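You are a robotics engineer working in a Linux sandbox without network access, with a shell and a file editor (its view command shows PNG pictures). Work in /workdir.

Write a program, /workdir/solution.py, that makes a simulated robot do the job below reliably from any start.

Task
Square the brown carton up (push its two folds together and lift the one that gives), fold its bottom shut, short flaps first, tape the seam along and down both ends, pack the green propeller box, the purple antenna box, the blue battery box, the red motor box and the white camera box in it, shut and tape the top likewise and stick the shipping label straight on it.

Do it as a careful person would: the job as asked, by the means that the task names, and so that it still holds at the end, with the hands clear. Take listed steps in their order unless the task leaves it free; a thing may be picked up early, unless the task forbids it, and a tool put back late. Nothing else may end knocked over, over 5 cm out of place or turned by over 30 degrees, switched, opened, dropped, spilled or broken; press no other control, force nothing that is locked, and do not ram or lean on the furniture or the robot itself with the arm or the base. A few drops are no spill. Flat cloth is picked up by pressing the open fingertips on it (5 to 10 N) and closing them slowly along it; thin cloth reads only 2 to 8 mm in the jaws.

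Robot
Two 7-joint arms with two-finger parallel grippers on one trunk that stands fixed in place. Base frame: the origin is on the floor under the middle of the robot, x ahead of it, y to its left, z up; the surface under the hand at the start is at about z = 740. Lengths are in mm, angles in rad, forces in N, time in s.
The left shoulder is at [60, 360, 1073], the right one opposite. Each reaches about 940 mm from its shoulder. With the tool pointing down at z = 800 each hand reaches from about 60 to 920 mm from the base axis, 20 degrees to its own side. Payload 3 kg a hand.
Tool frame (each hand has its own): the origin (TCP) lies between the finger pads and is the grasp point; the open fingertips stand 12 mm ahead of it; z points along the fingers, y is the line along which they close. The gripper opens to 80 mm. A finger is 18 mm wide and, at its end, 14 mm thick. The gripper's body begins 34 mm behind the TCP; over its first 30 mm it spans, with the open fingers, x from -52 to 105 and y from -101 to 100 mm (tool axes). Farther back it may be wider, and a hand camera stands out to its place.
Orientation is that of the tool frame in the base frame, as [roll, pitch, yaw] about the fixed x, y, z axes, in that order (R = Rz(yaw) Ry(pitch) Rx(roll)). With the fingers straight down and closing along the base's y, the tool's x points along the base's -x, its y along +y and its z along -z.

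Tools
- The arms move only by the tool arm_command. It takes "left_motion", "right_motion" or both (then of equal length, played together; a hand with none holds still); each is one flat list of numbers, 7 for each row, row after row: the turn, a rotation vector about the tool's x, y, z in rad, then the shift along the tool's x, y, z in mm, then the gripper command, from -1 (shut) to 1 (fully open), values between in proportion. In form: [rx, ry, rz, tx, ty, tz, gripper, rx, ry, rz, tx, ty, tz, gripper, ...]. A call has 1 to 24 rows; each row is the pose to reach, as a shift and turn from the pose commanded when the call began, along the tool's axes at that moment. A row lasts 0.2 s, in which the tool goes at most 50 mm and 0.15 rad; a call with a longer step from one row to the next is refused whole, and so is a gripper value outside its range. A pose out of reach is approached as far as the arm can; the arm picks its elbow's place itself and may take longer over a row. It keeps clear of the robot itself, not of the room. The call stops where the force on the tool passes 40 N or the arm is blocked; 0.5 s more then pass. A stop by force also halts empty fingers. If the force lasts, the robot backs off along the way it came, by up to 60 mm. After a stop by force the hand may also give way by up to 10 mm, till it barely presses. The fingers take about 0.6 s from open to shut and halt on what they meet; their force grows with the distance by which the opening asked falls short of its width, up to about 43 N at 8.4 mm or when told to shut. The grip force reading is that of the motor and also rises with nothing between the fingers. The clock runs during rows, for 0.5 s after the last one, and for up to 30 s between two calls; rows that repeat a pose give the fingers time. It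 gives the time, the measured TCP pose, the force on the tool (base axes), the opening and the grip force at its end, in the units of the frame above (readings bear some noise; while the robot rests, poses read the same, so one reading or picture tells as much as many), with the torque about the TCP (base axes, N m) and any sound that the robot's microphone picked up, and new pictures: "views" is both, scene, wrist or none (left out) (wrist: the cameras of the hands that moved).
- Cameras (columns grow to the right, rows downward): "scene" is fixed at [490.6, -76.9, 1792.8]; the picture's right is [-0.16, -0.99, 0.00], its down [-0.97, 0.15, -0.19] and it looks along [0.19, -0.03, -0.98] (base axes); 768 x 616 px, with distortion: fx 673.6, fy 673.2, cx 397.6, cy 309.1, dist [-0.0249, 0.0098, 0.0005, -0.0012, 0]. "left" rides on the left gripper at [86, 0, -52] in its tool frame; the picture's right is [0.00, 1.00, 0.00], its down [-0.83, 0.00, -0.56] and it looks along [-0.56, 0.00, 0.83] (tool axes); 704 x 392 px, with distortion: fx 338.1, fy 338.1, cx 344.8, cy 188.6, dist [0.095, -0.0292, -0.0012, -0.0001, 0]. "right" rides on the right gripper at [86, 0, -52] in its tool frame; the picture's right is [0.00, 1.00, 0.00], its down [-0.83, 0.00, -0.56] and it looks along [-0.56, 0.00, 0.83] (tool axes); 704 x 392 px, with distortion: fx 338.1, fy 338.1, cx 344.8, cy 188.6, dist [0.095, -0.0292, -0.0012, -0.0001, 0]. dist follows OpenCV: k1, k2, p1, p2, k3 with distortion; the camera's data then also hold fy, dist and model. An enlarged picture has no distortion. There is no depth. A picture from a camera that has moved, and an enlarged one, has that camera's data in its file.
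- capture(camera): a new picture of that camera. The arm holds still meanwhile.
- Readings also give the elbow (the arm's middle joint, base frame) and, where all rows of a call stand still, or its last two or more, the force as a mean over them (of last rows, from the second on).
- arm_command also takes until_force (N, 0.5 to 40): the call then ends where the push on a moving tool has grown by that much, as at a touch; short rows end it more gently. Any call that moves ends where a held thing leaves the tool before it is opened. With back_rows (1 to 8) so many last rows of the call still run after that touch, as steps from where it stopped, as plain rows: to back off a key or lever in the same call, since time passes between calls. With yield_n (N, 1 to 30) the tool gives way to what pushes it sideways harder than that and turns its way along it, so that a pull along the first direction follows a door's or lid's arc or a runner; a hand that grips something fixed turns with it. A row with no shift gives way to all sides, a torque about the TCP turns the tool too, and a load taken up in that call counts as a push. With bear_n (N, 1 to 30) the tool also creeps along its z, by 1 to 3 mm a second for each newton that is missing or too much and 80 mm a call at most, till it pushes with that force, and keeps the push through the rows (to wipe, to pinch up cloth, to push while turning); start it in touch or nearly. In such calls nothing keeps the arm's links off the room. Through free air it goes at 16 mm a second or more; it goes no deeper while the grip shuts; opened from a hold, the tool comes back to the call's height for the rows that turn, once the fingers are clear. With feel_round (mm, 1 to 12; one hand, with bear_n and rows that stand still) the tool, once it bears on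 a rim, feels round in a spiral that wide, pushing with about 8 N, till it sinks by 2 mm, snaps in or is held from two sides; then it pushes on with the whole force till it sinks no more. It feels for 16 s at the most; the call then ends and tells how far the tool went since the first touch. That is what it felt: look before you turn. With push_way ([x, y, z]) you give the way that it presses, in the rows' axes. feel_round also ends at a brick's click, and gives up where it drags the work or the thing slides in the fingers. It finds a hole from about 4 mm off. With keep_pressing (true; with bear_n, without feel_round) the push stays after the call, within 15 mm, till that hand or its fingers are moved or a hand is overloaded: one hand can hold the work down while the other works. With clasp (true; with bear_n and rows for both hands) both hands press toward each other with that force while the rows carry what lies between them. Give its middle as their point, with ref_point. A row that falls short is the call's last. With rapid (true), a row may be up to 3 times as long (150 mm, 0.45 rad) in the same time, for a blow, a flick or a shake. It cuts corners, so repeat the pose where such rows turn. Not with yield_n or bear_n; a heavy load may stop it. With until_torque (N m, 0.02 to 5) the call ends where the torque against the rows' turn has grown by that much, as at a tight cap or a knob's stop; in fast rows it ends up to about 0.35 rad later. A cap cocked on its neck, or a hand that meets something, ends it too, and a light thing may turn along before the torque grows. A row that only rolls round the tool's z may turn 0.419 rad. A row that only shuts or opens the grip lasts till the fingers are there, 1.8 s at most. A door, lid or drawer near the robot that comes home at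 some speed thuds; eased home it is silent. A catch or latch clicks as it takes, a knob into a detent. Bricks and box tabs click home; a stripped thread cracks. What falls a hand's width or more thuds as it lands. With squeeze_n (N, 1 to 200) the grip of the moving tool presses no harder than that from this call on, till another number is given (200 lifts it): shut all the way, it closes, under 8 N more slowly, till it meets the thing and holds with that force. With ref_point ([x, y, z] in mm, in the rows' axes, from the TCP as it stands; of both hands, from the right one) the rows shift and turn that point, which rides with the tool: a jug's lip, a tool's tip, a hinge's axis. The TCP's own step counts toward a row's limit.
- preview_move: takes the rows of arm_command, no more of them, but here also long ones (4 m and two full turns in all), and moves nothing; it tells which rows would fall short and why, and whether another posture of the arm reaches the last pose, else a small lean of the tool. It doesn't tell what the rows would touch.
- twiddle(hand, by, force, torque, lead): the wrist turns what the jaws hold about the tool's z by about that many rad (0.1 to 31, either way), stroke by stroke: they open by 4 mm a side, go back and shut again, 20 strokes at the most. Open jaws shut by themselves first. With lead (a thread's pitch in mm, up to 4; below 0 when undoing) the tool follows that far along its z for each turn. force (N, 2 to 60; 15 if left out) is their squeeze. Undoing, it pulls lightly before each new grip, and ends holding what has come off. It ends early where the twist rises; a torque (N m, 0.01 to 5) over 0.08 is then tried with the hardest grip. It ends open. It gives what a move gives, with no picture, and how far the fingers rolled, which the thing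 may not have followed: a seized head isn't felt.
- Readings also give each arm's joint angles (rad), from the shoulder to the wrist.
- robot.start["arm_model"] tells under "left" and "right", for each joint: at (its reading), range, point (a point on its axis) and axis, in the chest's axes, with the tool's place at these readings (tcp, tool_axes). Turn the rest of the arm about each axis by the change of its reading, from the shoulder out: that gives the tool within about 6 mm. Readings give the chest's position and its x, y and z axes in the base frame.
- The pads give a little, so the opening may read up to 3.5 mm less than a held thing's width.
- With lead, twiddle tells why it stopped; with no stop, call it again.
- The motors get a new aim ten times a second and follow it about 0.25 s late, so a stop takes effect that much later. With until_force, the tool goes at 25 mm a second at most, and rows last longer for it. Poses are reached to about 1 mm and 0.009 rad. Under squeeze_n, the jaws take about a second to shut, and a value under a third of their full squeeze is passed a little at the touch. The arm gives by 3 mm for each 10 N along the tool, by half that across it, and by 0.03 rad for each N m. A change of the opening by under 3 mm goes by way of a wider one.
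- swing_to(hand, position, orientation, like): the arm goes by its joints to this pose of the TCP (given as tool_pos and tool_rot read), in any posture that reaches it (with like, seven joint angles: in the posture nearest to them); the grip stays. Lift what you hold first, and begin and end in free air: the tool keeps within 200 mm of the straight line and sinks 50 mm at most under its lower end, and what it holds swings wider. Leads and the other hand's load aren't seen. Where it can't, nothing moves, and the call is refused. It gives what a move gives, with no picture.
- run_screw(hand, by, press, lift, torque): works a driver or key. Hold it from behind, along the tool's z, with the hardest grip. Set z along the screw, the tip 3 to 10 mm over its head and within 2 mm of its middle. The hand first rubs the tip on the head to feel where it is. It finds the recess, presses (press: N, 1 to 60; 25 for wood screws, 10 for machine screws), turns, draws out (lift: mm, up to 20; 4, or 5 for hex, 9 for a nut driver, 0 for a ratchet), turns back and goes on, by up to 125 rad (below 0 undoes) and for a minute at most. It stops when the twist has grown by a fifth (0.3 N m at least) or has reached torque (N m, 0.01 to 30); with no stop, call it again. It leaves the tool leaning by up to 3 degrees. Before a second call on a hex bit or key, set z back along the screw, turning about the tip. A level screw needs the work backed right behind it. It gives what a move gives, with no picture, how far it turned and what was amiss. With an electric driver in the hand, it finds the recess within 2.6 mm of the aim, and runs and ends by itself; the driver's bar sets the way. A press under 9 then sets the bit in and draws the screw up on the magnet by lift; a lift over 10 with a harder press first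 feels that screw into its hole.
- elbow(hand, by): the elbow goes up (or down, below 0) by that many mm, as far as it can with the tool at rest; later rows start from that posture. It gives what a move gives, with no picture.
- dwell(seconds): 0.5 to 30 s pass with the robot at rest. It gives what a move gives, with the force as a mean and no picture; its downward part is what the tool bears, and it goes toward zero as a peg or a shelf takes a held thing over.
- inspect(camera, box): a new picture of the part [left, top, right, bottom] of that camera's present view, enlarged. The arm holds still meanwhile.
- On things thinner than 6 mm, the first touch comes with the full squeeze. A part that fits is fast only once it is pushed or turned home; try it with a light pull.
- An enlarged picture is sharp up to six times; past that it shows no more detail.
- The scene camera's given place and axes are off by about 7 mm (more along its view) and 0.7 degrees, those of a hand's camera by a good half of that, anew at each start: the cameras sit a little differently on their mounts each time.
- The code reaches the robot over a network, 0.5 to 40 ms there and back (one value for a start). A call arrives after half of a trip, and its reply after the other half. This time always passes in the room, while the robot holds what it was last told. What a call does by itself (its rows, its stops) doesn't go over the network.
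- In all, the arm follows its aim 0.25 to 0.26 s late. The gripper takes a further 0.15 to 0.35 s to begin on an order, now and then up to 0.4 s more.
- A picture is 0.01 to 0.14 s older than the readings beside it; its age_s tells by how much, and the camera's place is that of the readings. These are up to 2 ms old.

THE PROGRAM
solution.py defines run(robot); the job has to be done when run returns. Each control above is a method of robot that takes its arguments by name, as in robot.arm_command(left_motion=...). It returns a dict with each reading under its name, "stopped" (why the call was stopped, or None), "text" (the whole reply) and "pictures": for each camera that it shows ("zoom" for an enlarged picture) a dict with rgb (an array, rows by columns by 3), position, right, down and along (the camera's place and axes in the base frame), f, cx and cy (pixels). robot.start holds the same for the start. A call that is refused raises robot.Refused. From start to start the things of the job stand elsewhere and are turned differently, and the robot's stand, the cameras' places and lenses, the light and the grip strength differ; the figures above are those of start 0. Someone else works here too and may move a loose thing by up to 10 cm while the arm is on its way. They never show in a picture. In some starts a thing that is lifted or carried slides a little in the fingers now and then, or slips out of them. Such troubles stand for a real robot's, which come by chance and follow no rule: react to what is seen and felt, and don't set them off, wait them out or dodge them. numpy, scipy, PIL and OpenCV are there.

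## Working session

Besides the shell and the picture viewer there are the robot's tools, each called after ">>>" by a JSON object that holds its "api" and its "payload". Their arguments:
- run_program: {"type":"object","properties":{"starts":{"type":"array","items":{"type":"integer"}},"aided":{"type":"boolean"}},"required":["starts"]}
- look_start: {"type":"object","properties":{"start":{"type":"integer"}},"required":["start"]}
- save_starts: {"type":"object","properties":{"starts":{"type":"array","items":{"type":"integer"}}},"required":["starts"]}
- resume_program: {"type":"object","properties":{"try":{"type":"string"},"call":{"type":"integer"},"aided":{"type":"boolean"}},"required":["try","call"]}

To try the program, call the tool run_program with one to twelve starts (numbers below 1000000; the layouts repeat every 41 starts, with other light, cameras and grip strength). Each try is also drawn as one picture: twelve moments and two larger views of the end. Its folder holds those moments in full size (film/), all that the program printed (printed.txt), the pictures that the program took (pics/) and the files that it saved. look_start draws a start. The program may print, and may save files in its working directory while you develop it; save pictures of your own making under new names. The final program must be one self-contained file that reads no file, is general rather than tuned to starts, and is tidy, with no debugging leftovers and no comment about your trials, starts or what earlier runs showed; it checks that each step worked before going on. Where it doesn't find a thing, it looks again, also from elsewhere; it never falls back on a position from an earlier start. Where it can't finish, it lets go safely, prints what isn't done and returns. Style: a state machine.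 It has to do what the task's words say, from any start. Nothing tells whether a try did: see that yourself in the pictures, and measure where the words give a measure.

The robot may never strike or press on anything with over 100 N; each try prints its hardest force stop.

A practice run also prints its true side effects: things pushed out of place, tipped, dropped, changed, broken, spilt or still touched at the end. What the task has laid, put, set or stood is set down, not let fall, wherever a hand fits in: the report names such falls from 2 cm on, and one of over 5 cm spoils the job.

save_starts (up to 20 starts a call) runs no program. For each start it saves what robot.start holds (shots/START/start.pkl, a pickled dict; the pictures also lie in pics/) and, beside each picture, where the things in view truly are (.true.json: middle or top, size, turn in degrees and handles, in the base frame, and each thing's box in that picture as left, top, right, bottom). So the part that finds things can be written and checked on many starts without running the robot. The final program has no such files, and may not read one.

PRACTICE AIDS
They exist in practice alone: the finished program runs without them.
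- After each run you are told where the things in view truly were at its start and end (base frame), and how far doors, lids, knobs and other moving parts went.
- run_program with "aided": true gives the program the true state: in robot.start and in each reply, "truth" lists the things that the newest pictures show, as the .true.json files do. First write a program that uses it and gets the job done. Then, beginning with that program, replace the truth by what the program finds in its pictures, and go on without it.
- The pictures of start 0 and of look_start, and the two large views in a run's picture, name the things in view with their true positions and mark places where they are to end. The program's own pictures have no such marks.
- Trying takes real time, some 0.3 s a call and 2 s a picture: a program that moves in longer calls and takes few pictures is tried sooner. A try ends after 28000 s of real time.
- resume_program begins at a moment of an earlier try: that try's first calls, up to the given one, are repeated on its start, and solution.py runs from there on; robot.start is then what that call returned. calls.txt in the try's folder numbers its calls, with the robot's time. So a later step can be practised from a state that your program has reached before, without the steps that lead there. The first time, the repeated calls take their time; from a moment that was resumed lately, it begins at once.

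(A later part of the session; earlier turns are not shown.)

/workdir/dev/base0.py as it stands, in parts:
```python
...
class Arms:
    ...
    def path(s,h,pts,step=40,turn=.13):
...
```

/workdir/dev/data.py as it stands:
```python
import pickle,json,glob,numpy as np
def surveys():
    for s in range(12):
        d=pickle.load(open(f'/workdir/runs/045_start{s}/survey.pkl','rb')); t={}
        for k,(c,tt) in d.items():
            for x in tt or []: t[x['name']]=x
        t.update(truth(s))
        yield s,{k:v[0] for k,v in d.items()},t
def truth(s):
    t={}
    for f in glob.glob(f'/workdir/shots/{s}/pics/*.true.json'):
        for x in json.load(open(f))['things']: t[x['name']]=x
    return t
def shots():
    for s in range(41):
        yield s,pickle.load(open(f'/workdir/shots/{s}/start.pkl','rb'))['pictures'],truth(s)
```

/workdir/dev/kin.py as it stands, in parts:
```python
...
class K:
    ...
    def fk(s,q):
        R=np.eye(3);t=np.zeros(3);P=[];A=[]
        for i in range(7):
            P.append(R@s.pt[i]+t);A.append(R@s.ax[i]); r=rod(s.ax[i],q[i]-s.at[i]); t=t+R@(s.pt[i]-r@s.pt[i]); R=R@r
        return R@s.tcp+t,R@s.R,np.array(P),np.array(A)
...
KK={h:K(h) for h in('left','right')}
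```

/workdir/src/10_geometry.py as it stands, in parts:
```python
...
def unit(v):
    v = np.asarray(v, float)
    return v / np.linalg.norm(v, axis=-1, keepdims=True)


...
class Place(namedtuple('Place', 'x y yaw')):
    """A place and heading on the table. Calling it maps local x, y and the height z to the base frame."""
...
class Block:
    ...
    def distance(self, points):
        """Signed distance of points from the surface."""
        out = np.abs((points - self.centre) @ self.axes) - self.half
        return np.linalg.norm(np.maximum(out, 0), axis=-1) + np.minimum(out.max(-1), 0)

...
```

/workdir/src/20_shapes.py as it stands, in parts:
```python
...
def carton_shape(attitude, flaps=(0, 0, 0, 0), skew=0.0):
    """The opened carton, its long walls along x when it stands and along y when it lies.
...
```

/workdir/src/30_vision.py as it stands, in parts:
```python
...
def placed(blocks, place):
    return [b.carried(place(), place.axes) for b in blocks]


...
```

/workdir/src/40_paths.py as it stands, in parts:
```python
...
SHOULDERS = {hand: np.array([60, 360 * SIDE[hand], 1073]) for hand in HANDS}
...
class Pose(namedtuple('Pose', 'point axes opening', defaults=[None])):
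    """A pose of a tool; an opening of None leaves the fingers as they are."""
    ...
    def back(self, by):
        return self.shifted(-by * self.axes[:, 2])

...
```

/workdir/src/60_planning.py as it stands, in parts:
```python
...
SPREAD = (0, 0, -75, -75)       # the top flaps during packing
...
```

```bash
cd /workdir; sed -n 1,330p src/30_vision.py
```

```text
# ---------------------------------------------------------------- vision

EDGE_BINS = 12                  # directions of edges that are told apart
UNSEEN = 0.15                   # what a point out of sight counts for
Fit = namedtuple('Fit', 'place extra edges colour seen')


def ramp(value, zero, one):
    return np.clip((value - zero) / (one - zero), 0, 1)


# Colours, from the logarithms of red/green, blue/green and brightness, each relative to the table's.
COLOURS = {
    'red': lambda a, b, v: ramp(a, .35, .6) * ramp(b, -.8, -.5),
    'green': lambda a, b, v: ramp(a, -.25, -.45) * ramp(b, .3, .1),
    'blue': lambda a, b, v: ramp(a, -.35, -.55) * ramp(b, .45, .65),
    'purple': lambda a, b, v: ramp(a, -.3, -.15) * ramp(b, .45, .65),
    'orange': lambda a, b, v: ramp(b, -.45, -.75),
    'white': lambda a, b, v: ramp(b, .08, .2) * ramp(b, .7, .55) * ramp(a, -.5, -.35) * ramp(v, -.8, -.4),
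    'brown': lambda a, b, v: ramp(np.abs(a), .25, .15) * ramp(b, .22, .12) * ramp(b, -.7, -.5),
    'wood': lambda a, b, v: COLOURS['brown'](a, b, v) * ramp(v, -1.1, -.7),
    'dark': lambda a, b, v: ramp(v, -.4, -.7) * ramp(b, -.2, .1),
}


class View:
    """An undistorted picture with its camera, and maps of its edges and colours."""

    def __init__(self, picture):
        self.eye = np.array(picture['position'], float)
        self.axes = np.column_stack([picture['right'], picture['down'], picture['along']])
        self.focal = np.array([picture['f'], picture.get('fy', picture['f'])])
        self.centre = np.array([picture['cx'], picture['cy']])
        self.height, self.width = picture['rgb'].shape[:2]
        lens = np.array([[self.focal[0], 0, self.centre[0]], [0, self.focal[1], self.centre[1]], [0, 0, 1]])
        u, v = cv2.initUndistortRectifyMap(lens, np.array(picture.get('dist', np.zeros(5)), float), None, lens,
                                           (self.width, self.height), cv2.CV_32FC1)
        self.rgb = cv2.remap(picture['rgb'], u, v, cv2.INTER_CUBIC, borderMode=cv2.BORDER_REPLICATE)
        self.valid = (u > 2) & (u < self.width - 3) & (v > 2) & (v < self.height - 3)
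        self.valid[[0, -1]] = self.valid[:, [0, -1]] = False
        self.wood = np.zeros(3)
        self.tool = None
        self.maps = {}

    def remount(self, turn, shift):
        """Turn and shift the camera in the frame of its tool."""
        origin, axes, _ = self.tool
        self.eye = origin + axes @ (turn @ axes.T @ (self.eye - origin) + shift)
        self.axes = axes @ turn @ axes.T @ self.axes

    def project(self, points):
        seen = (points - self.eye) @ self.axes
        return self.centre + self.focal * seen[..., :2] / np.maximum(seen[..., 2:], 1.0)

    def on_plane(self, pixels, z):
        pixels = np.asarray(pixels, float)
        rays = np.concatenate([(pixels - self.centre) / self.focal, np.ones_like(pixels[..., :1])], -1) @ self.axes.T
        return self.eye + rays * (z - self.eye[2]) / np.minimum(rays[..., 2:], -1e-3)

    def cover(self, blocks):
        """Leave out the parts of the picture that these blocks fill."""
        mask = np.zeros((self.height, self.width), np.uint8)
        for block in blocks:
            corners = block.corners()
            ahead = (corners - self.eye) @ self.axes[:, 2] > 10
            if ahead.sum() > 3:
                cv2.fillConvexPoly(mask, cv2.convexHull(self.project(corners[ahead]).astype(np.int32)), 1)
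        self.valid &= mask == 0

    def tones(self):
        if 'tones' not in self.maps:
            red, green, blue = np.moveaxis(np.log(cv2.GaussianBlur(self.rgb.astype(np.float32), (0, 0), .8) + 4), -1, 0)
            self.maps['tones'] = np.stack([red - green, blue - green, green])
        return self.maps['tones']

    def colour(self, name):
        if name not in self.maps:
            share = COLOURS[name](*(self.tones() - self.wood[:, None, None].astype(np.float32)))
            self.maps[name] = np.where(self.valid, share, .3).astype(np.float32)
        return self.maps[name]

    def edges(self, spread=0):
        """Per direction, how surely a sharp edge runs through each pixel, or within the spread of it."""
        if ('edges', spread) in self.maps:
            return self.maps['edges', spread]
        if spread:
            near = np.ones((2 * spread + 1,) * 2, np.uint8)
            maps = [cv2.GaussianBlur(cv2.dilate(m, near), (0, 0), spread / 2) - cv2.blur(m, (41, 41))
                    for m in self.edges()]
        else:
            picture = np.log(self.rgb.astype(np.float32) + 12)
            fine, broad = (self.gradient_forms(picture, sigma) for sigma in (.9, 3.))
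            maps = []
            for angle in np.arange(EDGE_BINS) * np.pi / EDGE_BINS:
                weights = np.float32([np.cos(angle) ** 2, np.sin(2 * angle), np.sin(angle) ** 2])
                across = np.maximum(fine @ weights, 0)
                along = np.maximum(fine[..., 0] + fine[..., 2] - across, 0)
                sharp = np.sqrt(across) - .7 * np.sqrt(along) - np.sqrt(np.maximum(broad @ weights, 0))
                sharp = np.maximum(sharp - .003, 0)
                maps.append(sharp / (sharp + .025))
        self.maps['edges', spread] = np.where(self.valid, np.array(maps), np.float32(UNSEEN))
        return self.maps['edges', spread]

    @staticmethod
    def gradient_forms(picture, sigma):
        smooth = cv2.GaussianBlur(picture, (0, 0), sigma)
        du, dv = (cv2.Sobel(smooth, cv2.CV_32F, *order, scale=1 / 8) for order in ((1, 0), (0, 1)))
        return np.stack([cv2.transform(p, np.full((1, 3), 1 / 3)) for p in (du * du, du * dv, dv * dv)], -1)

    def index(self, pixels):
        u = np.clip(pixels[..., 0] + .5, 0, self.width - 1).astype(np.int32)
        return np.clip(pixels[..., 1] + .5, 0, self.height - 1).astype(np.int32), u

    def sweep(self, points, shifts):
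        """The pixels' flat indices of points (columns) under each of many shifts (rows)."""
        a, b = np.float32((points - self.eye) @ self.axes).T, np.float32(shifts @ self.axes).T[..., None]
        nearness = 1 / np.maximum(a[2] + b[2], 1)
        u, v = (np.clip((a[k] + b[k]) * nearness * float(self.focal[k]) + float(self.centre[k] + .5), 0, size - 1)
                for k, size in enumerate((self.width, self.height)))
        return v.astype(np.int32) * self.width + u.astype(np.int32)

    def tones_at(self, points):
        rows, columns = self.index(self.project(points))
        return self.tones()[:, rows, columns]

    def colour_at(self, name, points):
        return self.colour(name)[self.index(self.project(points))]

    def crossings(self, points, tangents):
        """For points of edges: their pixels, the normals in the picture and the normals' bins."""
        pixels = self.project(points)
        way = self.project(points + tangents) - pixels
        normals = unit(np.stack([-way[:, 1], way[:, 0] + 1e-9], -1))
        bins = np.round(np.arctan2(normals[:, 1], normals[:, 0]) * EDGE_BINS / np.pi).astype(int) % EDGE_BINS
        return pixels, normals, bins

    def edges_at(self, pixels, bins):
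        """Edge evidence at pixels (points by offsets), interpolated."""
        u = np.clip(pixels[..., 0], 0, self.width - 1)
        v = np.clip(pixels[..., 1], 0, self.height - 1) + bins[:, None] * self.height
        return cv2.remap(self.edges().reshape(-1, self.width), u.astype(np.float32), v.astype(np.float32),
                         cv2.INTER_LINEAR)

    def blobs(self, name, z, least):
        """Where the larger patches of a colour lie, if at this height."""
        mask = cv2.morphologyEx((self.colour(name) > .5).astype(np.uint8), cv2.MORPH_CLOSE, np.ones((5, 5), np.uint8))
        _, _, stats, centres = cv2.connectedComponentsWithStats(mask)
        found = []
        for area, centre in zip(stats[1:, cv2.CC_STAT_AREA], centres[1:]):
            point = self.on_plane(centre, z)
            size = area * (np.linalg.norm(point - self.eye) / self.focal[0]) ** 2
            if size > least:
                found.append((point, size))
        return found


def in_sight(view, points, blocks):
    pulled = points + unit(view.eye - points) * .8
    free = np.ones(len(points), bool)
    for block in blocks:
        free &= ~block.grown(-.05).blocks_sight(view.eye, pulled)
    return free


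def placed(blocks, place):
    return [b.carried(place(), place.axes) for b in blocks]


def visible_edges(view, shape, place, screens=(), thin=1):
    """The samples of a shape's edges that nothing hides from this view."""
    which, share = sample_lines(shape.lines, shape.spacing * thin)
    points = place.all(points_on(shape.lines, which, share))
    free = in_sight(view, points, placed(shape.blocks, place) + list(screens))
    return which[free], share[free]


def colour_probes(view, shape, place, screens=()):
    """Local points that should show a colour (+1), and points just outside the outline that should not (-1)."""
    probes = [(name, points, 1) for name, points in shape.spots]
    eye = place.local(view.eye)
    for block in shape.blocks:
        if block.colour:
            rim = shape.spacing
            inner, outer = block.grown(-rim).edges(), block.grown(rim).edges()
            inner, outer = (points_on(e, *sample_lines(e, 3 * rim)) for e in (inner, outer))
            probes += [(block.colour, inner, 1),
                       (block.colour, outer[~block.grown(rim / 2).blocks_sight(eye, outer, np.inf)], -1)]
    probes = [(n, p[in_sight(view, place.all(p), screens)], s) for n, p, s in probes]
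    return [p for p in probes if len(p[1])]


def colour_score(view, probes, place, shifts):
    """How well the colours agree, from -1 to 1, for each shift of the place."""
    total, count = np.zeros(len(shifts)), 0
    for name, points, sign in probes:
        total += sign * view.colour(name).take(view.sweep(place.all(points), shifts)).mean(1)
        count += sign > 0
    return total / max(count, 1)


def search(shape, views, about, radius, turns, screens=(), keep=3):
    """The most likely places within a radius of a place, with headings turned by the given angles."""
    step = max(shape.spacing * .8, radius / 25)
    steps = np.arange(-(radius // step), radius // step + 1) * step
    shifts = np.array([(x, y, 0) for x in steps for y in steps])
    scores = np.zeros((len(turns), len(shifts)))
    for view in views:
        spread = int(np.clip(.6 * step * view.focal[0] / np.linalg.norm(view.eye - about(z=TABLE + 40)), 2, 12))
        for row, turn in zip(scores, turns):
            place = about.moved(turn=turn)
            which, share = visible_edges(view, shape, place, screens, thin=2.5)
            if len(which):
                points = place.all(points_on(shape.lines, which, share))
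                bins = view.crossings(points, unit(np.diff(shape.lines[which], axis=1)[:, 0]) @ place.axes.T)[2]
                row += view.edges(spread).take(view.sweep(points, shifts) + bins * view.valid.size).mean(1)
            row += .5 * colour_score(view, colour_probes(view, shape, place, screens), place, shifts)
    found = []
    for rank in np.argsort(scores, axis=None)[:-300:-1]:
        turn, shift = np.unravel_index(rank, scores.shape)
        place = Place(*(about.xy + shifts[shift, :2]), about.yaw + turns[turn])
        if all(place.gap(p) > 2.5 * step or abs(wrap(place.yaw - p.yaw)) > 15 for p in found):
            found.append(place)
        if len(found) == keep:
            break
    return found


def align(lines_of, values, spans, views, samples_of):
    """Refine parameters till the lines that they give lie on the pictures' edges.

    The first three parameters are searched together and the others one by one, in narrowing ranges.
    """
    values, spans = np.array(values, float), np.array(spans, float)
    grid = np.array(list(itertools.product(np.linspace(-1, 1, 9), repeat=3)))
    line = np.linspace(-1, 1, 25)
    for scale in (1, .45, .18, .06):
        lines = lines_of(values)
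        nudged = [lines_of(values + .01 * d) for d in np.diag(spans)]
        profiles, slopes = [], []
        for view in views:
            which, share = samples_of(view, values)
            points = points_on(lines, which, share)
            pixels, normals, bins = view.crossings(points, unit(lines[which, 1] - lines[which, 0]))
            inside = view.valid[view.index(pixels)]
            if inside.sum() < 5:
                continue
            slope = np.column_stack([((view.project(points_on(n, which, share)) - pixels) * normals).sum(1)
                                     for n in nudged])[inside] * 100 * scale
            reach = np.abs(slope[:, :3]).sum(1).mean() * 2 + 2
            offsets = np.linspace(-reach, reach, 81)
            profile = view.edges_at(pixels[inside, None] + normals[inside, None] * offsets[:, None], bins[inside])
            blur = max(.4, np.abs(slope[:, :3]).max(1).mean() / 7) * 40 / reach
            profiles.append(cv2.GaussianBlur(profile, (2 * int(3 * blur + 1) + 1, 1), blur))
            slopes.append(slope * 40 / reach)
        if not profiles:
            break
        profile, slope = np.concatenate(profiles), np.concatenate(slopes)
        rows = np.arange(len(profile))

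        def best(trials):
            columns = np.clip(trials @ slope.T + 40.5, 0, 80).astype(np.int32)
            return trials[np.argmax(profile[rows, columns].mean(1) - 1e-4 * (trials ** 2).sum(1))]

        step = best(np.pad(grid, ((0, 0), (0, len(values) - 3))))
        for k in range(3, len(values)):
            step = best(step + np.outer(line, np.eye(len(values))[k]))
        values += step * spans * scale
    return values


def judge(shape, place, views, screens=()):
    """How well edges and colours agree with the shape at this place, and how much of it the best view shows."""
    edges, colours, seen = [], [], []
    for view in views:
        which, share = visible_edges(view, shape, place, screens)
        points = place.all(points_on(shape.lines, which, share))
        pixels, normals, bins = view.crossings(points, unit(np.diff(shape.lines[which], axis=1)[:, 0]) @ place.axes.T)
        inside = view.valid[view.index(pixels)]
        if inside.sum() > 5:
            across = pixels[inside, None] + normals[inside, None] * np.linspace(-1, 1, 3)[:, None]
            edges.append(view.edges_at(across, bins[inside]).max(1).mean())
            colours.append(colour_score(view, colour_probes(view, shape, place, screens), place, np.zeros((1, 3)))[0])
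            seen.append(inside.mean())
    if not seen:
        return 0.0, 0.0, 0.0
    weights = np.square(seen)
    return np.average(edges, weights=weights), np.average(colours, weights=weights), max(seen)


def refine(make, views, place, extra=(), extra_spans=(), screens=(), span=None):
    """Fit a shape's place, and the further parameters of its maker, from a near guess."""
    shape = make(*extra)
    size = np.abs(shape.lines[..., :2]).max()
    span = span or shape.spacing

    def lines_of(values):
        return Place(*values[:3]).all(make(*values[3:]).lines)

    def samples_of(view, values):
        return visible_edges(view, make(*values[3:]), Place(*values[:3]), screens)

    values = align(lines_of, [*place, *extra], [span, span, np.degrees(span / size), *extra_spans], views, samples_of)
    place, extra = Place(*values[:3]), tuple(values[3:])
    return Fit(place, extra, *judge(make(*extra), place, views, screens))


def merit(fit):
    return (fit.edges + fit.colour) * min(1.0, .3 + fit.seen)


def calibrate(view, origin, axes, opening):
    """How the hand's camera truly sits, from its view of the pads: a shift in the tool's axes and a roll.

    Also gives how well the pads' outline was matched.
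    """
    pads = pads_shape(opening)
    which, share = sample_lines(pads, 1.0)
    local = points_on(pads, which, share)
    points = origin + local @ axes.T
    pixels, normals, bins = view.crossings(points, unit(np.diff(pads[which], axis=1)[:, 0]) @ axes.T)
    middles = view.project(origin + np.outer(np.sign(local[:, 1]), Y * (opening / 2 + 3)) @ axes.T)
    outward = 2.5 * normals * np.sign(((pixels - middles) * normals).sum(1, keepdims=True))
    shifts = np.array(list(itertools.product(np.arange(-14, 14.1), repeat=3)))
    trials = view.project(points - (shifts @ axes.T)[:, None])
    bright = np.where(view.valid, view.tones()[2], np.nan)
    contrast = np.clip(bright[view.index(trials + outward)] - bright[view.index(trials - outward)], -.8, .8)
    guess = shifts[np.argmax(np.nan_to_num(contrast, nan=.2).mean(1))]

    def lines_of(values):
```

```bash
cd /workdir; sed -n 330,525p src/30_vision.py; cat dev/ed.py
```

```text
    def lines_of(values):
        return view.eye + (origin + (pads - values[:3]) @ axes.T - view.eye) @ rot(view.axes[:, 2], values[3])

    values = align(lines_of, [*guess, 0], [1.5, 1.5, 1.5, 1], [view], lambda *_: (which, share))
    pixels = view.project(points_on(lines_of(values), which, share))
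    return values[:3], values[3], view.edges_at(pixels[:, None], bins).mean()


def best_fit(make, views, guesses, **options):
    fits = [refine(make, views, guess, **options) for guess in guesses]
    return max(fits, key=merit, default=None)


def find_near(shape, views, place, screens=()):
    return refine(lambda: shape, views, search(shape, views, place, 16, np.arange(-6, 7, 3), screens, keep=1)[0],
                  screens=screens)


def patches(views, colour, z, least, most):
    """Places on the table where patches of a colour and of about the right size are seen."""
    found = []
    for view in views:
        for point, size in view.blobs(colour, z, least):
            on_table = 200 < point[0] < 1150 and -850 < point[1] < 750
            if size < most and on_table and all(np.linalg.norm(point - p) > 20 for p in found):
                found.append(point)
    return found


def showing(views, point):
    return [v for v in views if v.valid[v.index(v.project(point))]]


def find_box(views, colour, size, screens=()):
    length, width, height = size
    shape, fits = box_shape(colour, size), []
    turns = np.arange(0, 90 if length == width else 180, 7.5)
    for point in patches(views, colour, TABLE + height / 2, .2 * length * width, 4 * length * width):
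        near = showing(views, point)
        guesses = search(shape, near, Place(*point[:2], 0), 20, turns, screens, keep=2)
        fits.append(best_fit(lambda: shape, near, guesses, screens=screens))
    return max(fits, key=merit, default=None)


def find_gun(views, screens=()):
    shape, fits = gun_shape(), []
    for hub in patches(views, 'red', TABLE + 54, 2500, 9000):
        near = showing(views, hub)
        poses = [Place(*hub[:2], yaw).moved(-36, -8) for yaw in range(-180, 180, 5)]
        pose = max(poses, key=lambda p: sum(colour_score(v, colour_probes(v, shape, p), p, np.zeros((1, 3)))[0]
                                            for v in near))
        guesses = search(shape, near, pose, 15, np.arange(-6, 7, 3), screens, keep=1)
        fits.append(best_fit(lambda: shape, near, guesses, screens=screens))
    return max(fits, key=merit, default=None)


def find_feeder(views):
    shape, fits = feeder_shape(), []
    for point in patches(views, 'white', LABEL_HEIGHT, 1500, 12000):
        near = showing(views, point)
        if any(v.colour_at('dark', circle(*point, 55)).mean() > .35 for v in near):
            fits.append(best_fit(lambda: shape, near, search(shape, near, Place(*point[:2], 0), 25,
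                                                             np.arange(-180, 180, 8), keep=2)))
    return max(fits, key=merit, default=None)


def find_large(shape, views, about, radius, turns):
    """Find a large thing in a wide area: roughly first, then finely."""
    return max((find_near(shape, views, rough) for rough in search(shape, views, about, radius, turns, keep=4)),
               key=merit)


def find_table_edge(views):
    """The x of the table's near edge, where the floor's colour gives way to the wood's."""
    xs = np.arange(100, 560, 4)
    points = np.array([[(x, y, TABLE) for y in range(-600, 400, 20)] for x in xs], float)
    wood = np.mean([view.colour_at('wood', points).mean(1) for view in views], axis=0)
    return float(xs[np.argmax(np.correlate(wood, np.repeat([-1, 1], 10), 'valid')) + 10])


def support(views, lines, blocks, spacing):
    """How many samples of these lines lie on edges, less a toll for each one in sight."""
    which, share = sample_lines(lines, spacing)
    points, tangents = points_on(lines, which, share), unit(np.diff(lines[which], axis=1)[:, 0])
    total = 0.0
    for view in views:
        pixels, normals, bins = view.crossings(points, tangents)
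        free = in_sight(view, points, blocks) & view.valid[view.index(pixels)]
        if free.any():
            across = pixels[free, None] + normals[free, None] * np.linspace(-1.5, 1.5, 4)[:, None]
            total += (view.edges_at(across, bins[free]).max(1) - .25).sum()
    return total


def find_flaps(views, attitude, place, flaps, skew):
    """The angles of the upper flaps, each tried over its whole range; a hidden one keeps its guess."""
    flaps = list(flaps)
    for k in (2, 3, 0, 1):
        def score(angle):
            blocks = placed(carton_shape(attitude, flaps[:k] + [angle] + flaps[k + 1:], skew).blocks, place)
            return support(views, blocks[k].edges(), blocks, 8) - 2 * min(1, abs(angle - flaps[k]) / 30)
        flaps[k] = max(np.arange(-100, 101, 3), key=score)
    return flaps


def find_carton(views, attitude, about, flaps, skew, radius):
    """Fit the opened carton. Gives the fit, the angles of the flaps and the skew. Shut flaps are taken to stay so."""
    def make(skew, *angles):
        return carton_shape(attitude, angles or flaps, skew)

    shape, loose = make(skew), () if flaps == SHUT else flaps
    guesses = search(shape, views, about, radius, np.arange(-30, 31, 5)) if radius else [about]
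    guesses = [search(shape, views, guess, 17, np.arange(-6, 7, 3), keep=1)[0] for guess in guesses]
    fit = best_fit(make, views, guesses, extra=(skew, *loose), extra_spans=(8, *[10] * len(loose)))
    if loose and attitude != 'lying':
        loose = find_flaps(views, attitude, fit.place, fit.extra[1:], fit.extra[0])
        fit = refine(make, views, fit.place, (fit.extra[0], *loose), (3, 4, 4, 4, 4), span=5)
    return fit, fit.extra[1:] or flaps, fit.extra[0]


def area_inside(view, colour, place):
    """How many square mm of a colour lie in the upright carton."""
    floor = np.array([(x, y, TABLE + 45) for x in range(-96, 97, 4) for y in range(-68, 69, 4)], float)
    return 16 * np.sum(view.colour_at(colour, place.all(floor)) > .5)


def tape_cover(view, place, points):
    """The share of these points on the carton's middle plane whose colour differs from the card's on both sides."""
    middle, *sides = (view.tones_at(place.all(points + y * Y))[:2] for y in (0, -42, 42))
    return np.mean(np.min([np.linalg.norm(middle - side, axis=0) for side in sides], axis=0) > .1)


class Eyes:
    """Takes pictures and keeps what is known of the cameras: their true mounting and the table's colour in each."""

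    def __init__(self, robot, arms):
        self.robot, self.arms = robot, arms
        self.mounts = {hand: (np.eye(3), np.zeros(3)) for hand in HANDS}
        self.wood = {}
        self.given = {}             # each camera's stated place and axes, in its tool's frame
        for hand in HANDS:
            view, tool = View(robot.start['pictures'][hand]), arms.pose(hand)
            self.given[hand] = (view.eye - tool.point) @ tool.axes, tool.axes.T @ view.axes

    def capture(self, hand):
        view = View(self.robot.capture(camera=hand)['pictures'][hand])
        eye, axes = self.given[hand]
        tool = view.axes @ np.linalg.inv(axes)
        view.tool = view.eye - tool @ eye, tool, self.arms.opening(hand)
        return view

    def look(self, hand):
        view = self.capture(hand)
        origin, axes, opening = view.tool
        view.wood = self.wood.get(hand, view.wood)
        view.remount(*self.mounts[hand])
        view.cover([block.carried(origin, axes) for block in finger_blocks(opening)])
        return view

    def mount(self, hand):
        """Correct a hand camera's place by its view of the open fingers. Tells whether they were seen well."""
        view = self.capture(hand)
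        origin, axes, _ = view.tool
        shift, roll, evidence = calibrate(view, *view.tool)
        if evidence > .35:
            eye, turn = (view.eye - origin) @ axes, rot(view.axes[:, 2] @ axes, roll)
            self.mounts[hand] = turn, shift + eye - turn @ eye
        return evidence > .35

    def trim(self, hand, views, shape, place):
        """Correct the camera's remaining tilt, in these views too: the last two must agree on a flat thing's place."""
        fits = [refine(lambda: shape, [view], place) for view in views[-2:]]
        if min(fit.edges for fit in fits) < .4 or min(fit.seen for fit in fits) < .45:
            return
        point = place(z=TABLE + 10)
        drifts = []
        for view in views[-2:]:
            moves = np.cross(view.axes.T[:2], point - view.tool[0])
            ray = point - view.eye
            drifts.append((moves - np.outer(moves[:, 2], ray / ray[2]))[:, :2].T)
        tilt = np.linalg.solve(drifts[0] - drifts[1], fits[1].place.xy - fits[0].place.xy)
        if np.linalg.norm(tilt) < .03:
            turn = Rotation.from_rotvec(views[0].axes[:, :2] @ tilt @ views[0].tool[1]).as_matrix()
            self.mounts[hand] = tuple(turn @ part for part in self.mounts[hand])
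            for view in views:
                view.remount(turn, np.zeros(3))

    def learn_wood(self, camera, views):
        points = np.array([(x, y, TABLE) for x in range(420, 800, 10) for y in range(-650, 300, 10)], float)
        tones = [view.tones_at(points)[:, view.valid[view.index(view.project(points))]] for view in views]
        self.wood[camera] = np.median(np.hstack(tones), axis=1)
        for view in views:
            view.wood = self.wood[camera]
def sub(p,a,b,cnt=1):
    import glob; p=glob.glob('/workdir/src/'+p+'*')[0] if not p.startswith('dev') else '/workdir/'+p
    s=open(p).read(); assert s.count(a)==cnt or (cnt==0 and a in s),(p,a,s.count(a)); open(p,'w').write(s.replace(a,b))
def between(p,a,b,new):
    import glob; p=glob.glob('/workdir/src/'+p+'*')[0] if not p.startswith('dev') else '/workdir/'+p
    s=open(p).read(); assert s.count(a)==1,(a,s.count(a)); i=s.index(a); j=s.index(b,i+1) if b else len(s); open(p,'w').write(s[:i]+new+s[j:])
```

```bash
cd /workdir; export OMP_NUM_THREADS=1; python - <<'E'
exec(open('/workdir/dev/kin.py').read())
import sys; sys.path.insert(0,'/workdir/dev')
from lib import *
B=placed(carton_shape('upright',SPREAD,-2.6).blocks,Place(552.5,-169.5,24.5))
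for q in ([0.47,1.18,0.13,0.9,-0.57,1.26,-0.71],[0.46,1.18,0.13,0.93,-0.58,1.23,-0.71],[0.45, 1.19, 0.12, 0.93, -0.58, 1.2, -0.7]):
    t,R,P,A=KK['left'].fk(q); print(np.round(P[5]),np.round(A[5],2),[(d,round(min(b.distance(P[5]+A[5]*d) for b in B))) for d in (-90,-60,-30,0,30,60,90)])
    pose=Pose(t,R); point=pose.back(207).point; z=R[:,2]; hinge=unit(np.cross(z,SHOULDERS['left']-point)); print('  model',np.round(point+88*np.cross(hinge,z)),np.round(hinge,2))
E
```

```text
[ 663.    5. 1004.] [0.67 0.64 0.37] [(-90, 59), (-60, 73), (-30, 95), (0, 120), (30, 147), (60, 175), (90, 203)]
  model [653.  -6. 998.] [0.52 0.76 0.4 ]
[663.  12. 993.] [0.68 0.64 0.37] [(-90, 51), (-60, 66), (-30, 89), (0, 116), (30, 143), (60, 172), (90, 201)]
  model [652.  -0. 986.] [0.52 0.75 0.4 ]
[667.  21. 986.] [0.67 0.64 0.37] [(-90, 46), (-60, 66), (-30, 91), (0, 119), (30, 147), (60, 176), (90, 206)]
  model [656.   9. 979.] [0.51 0.76 0.41]
```

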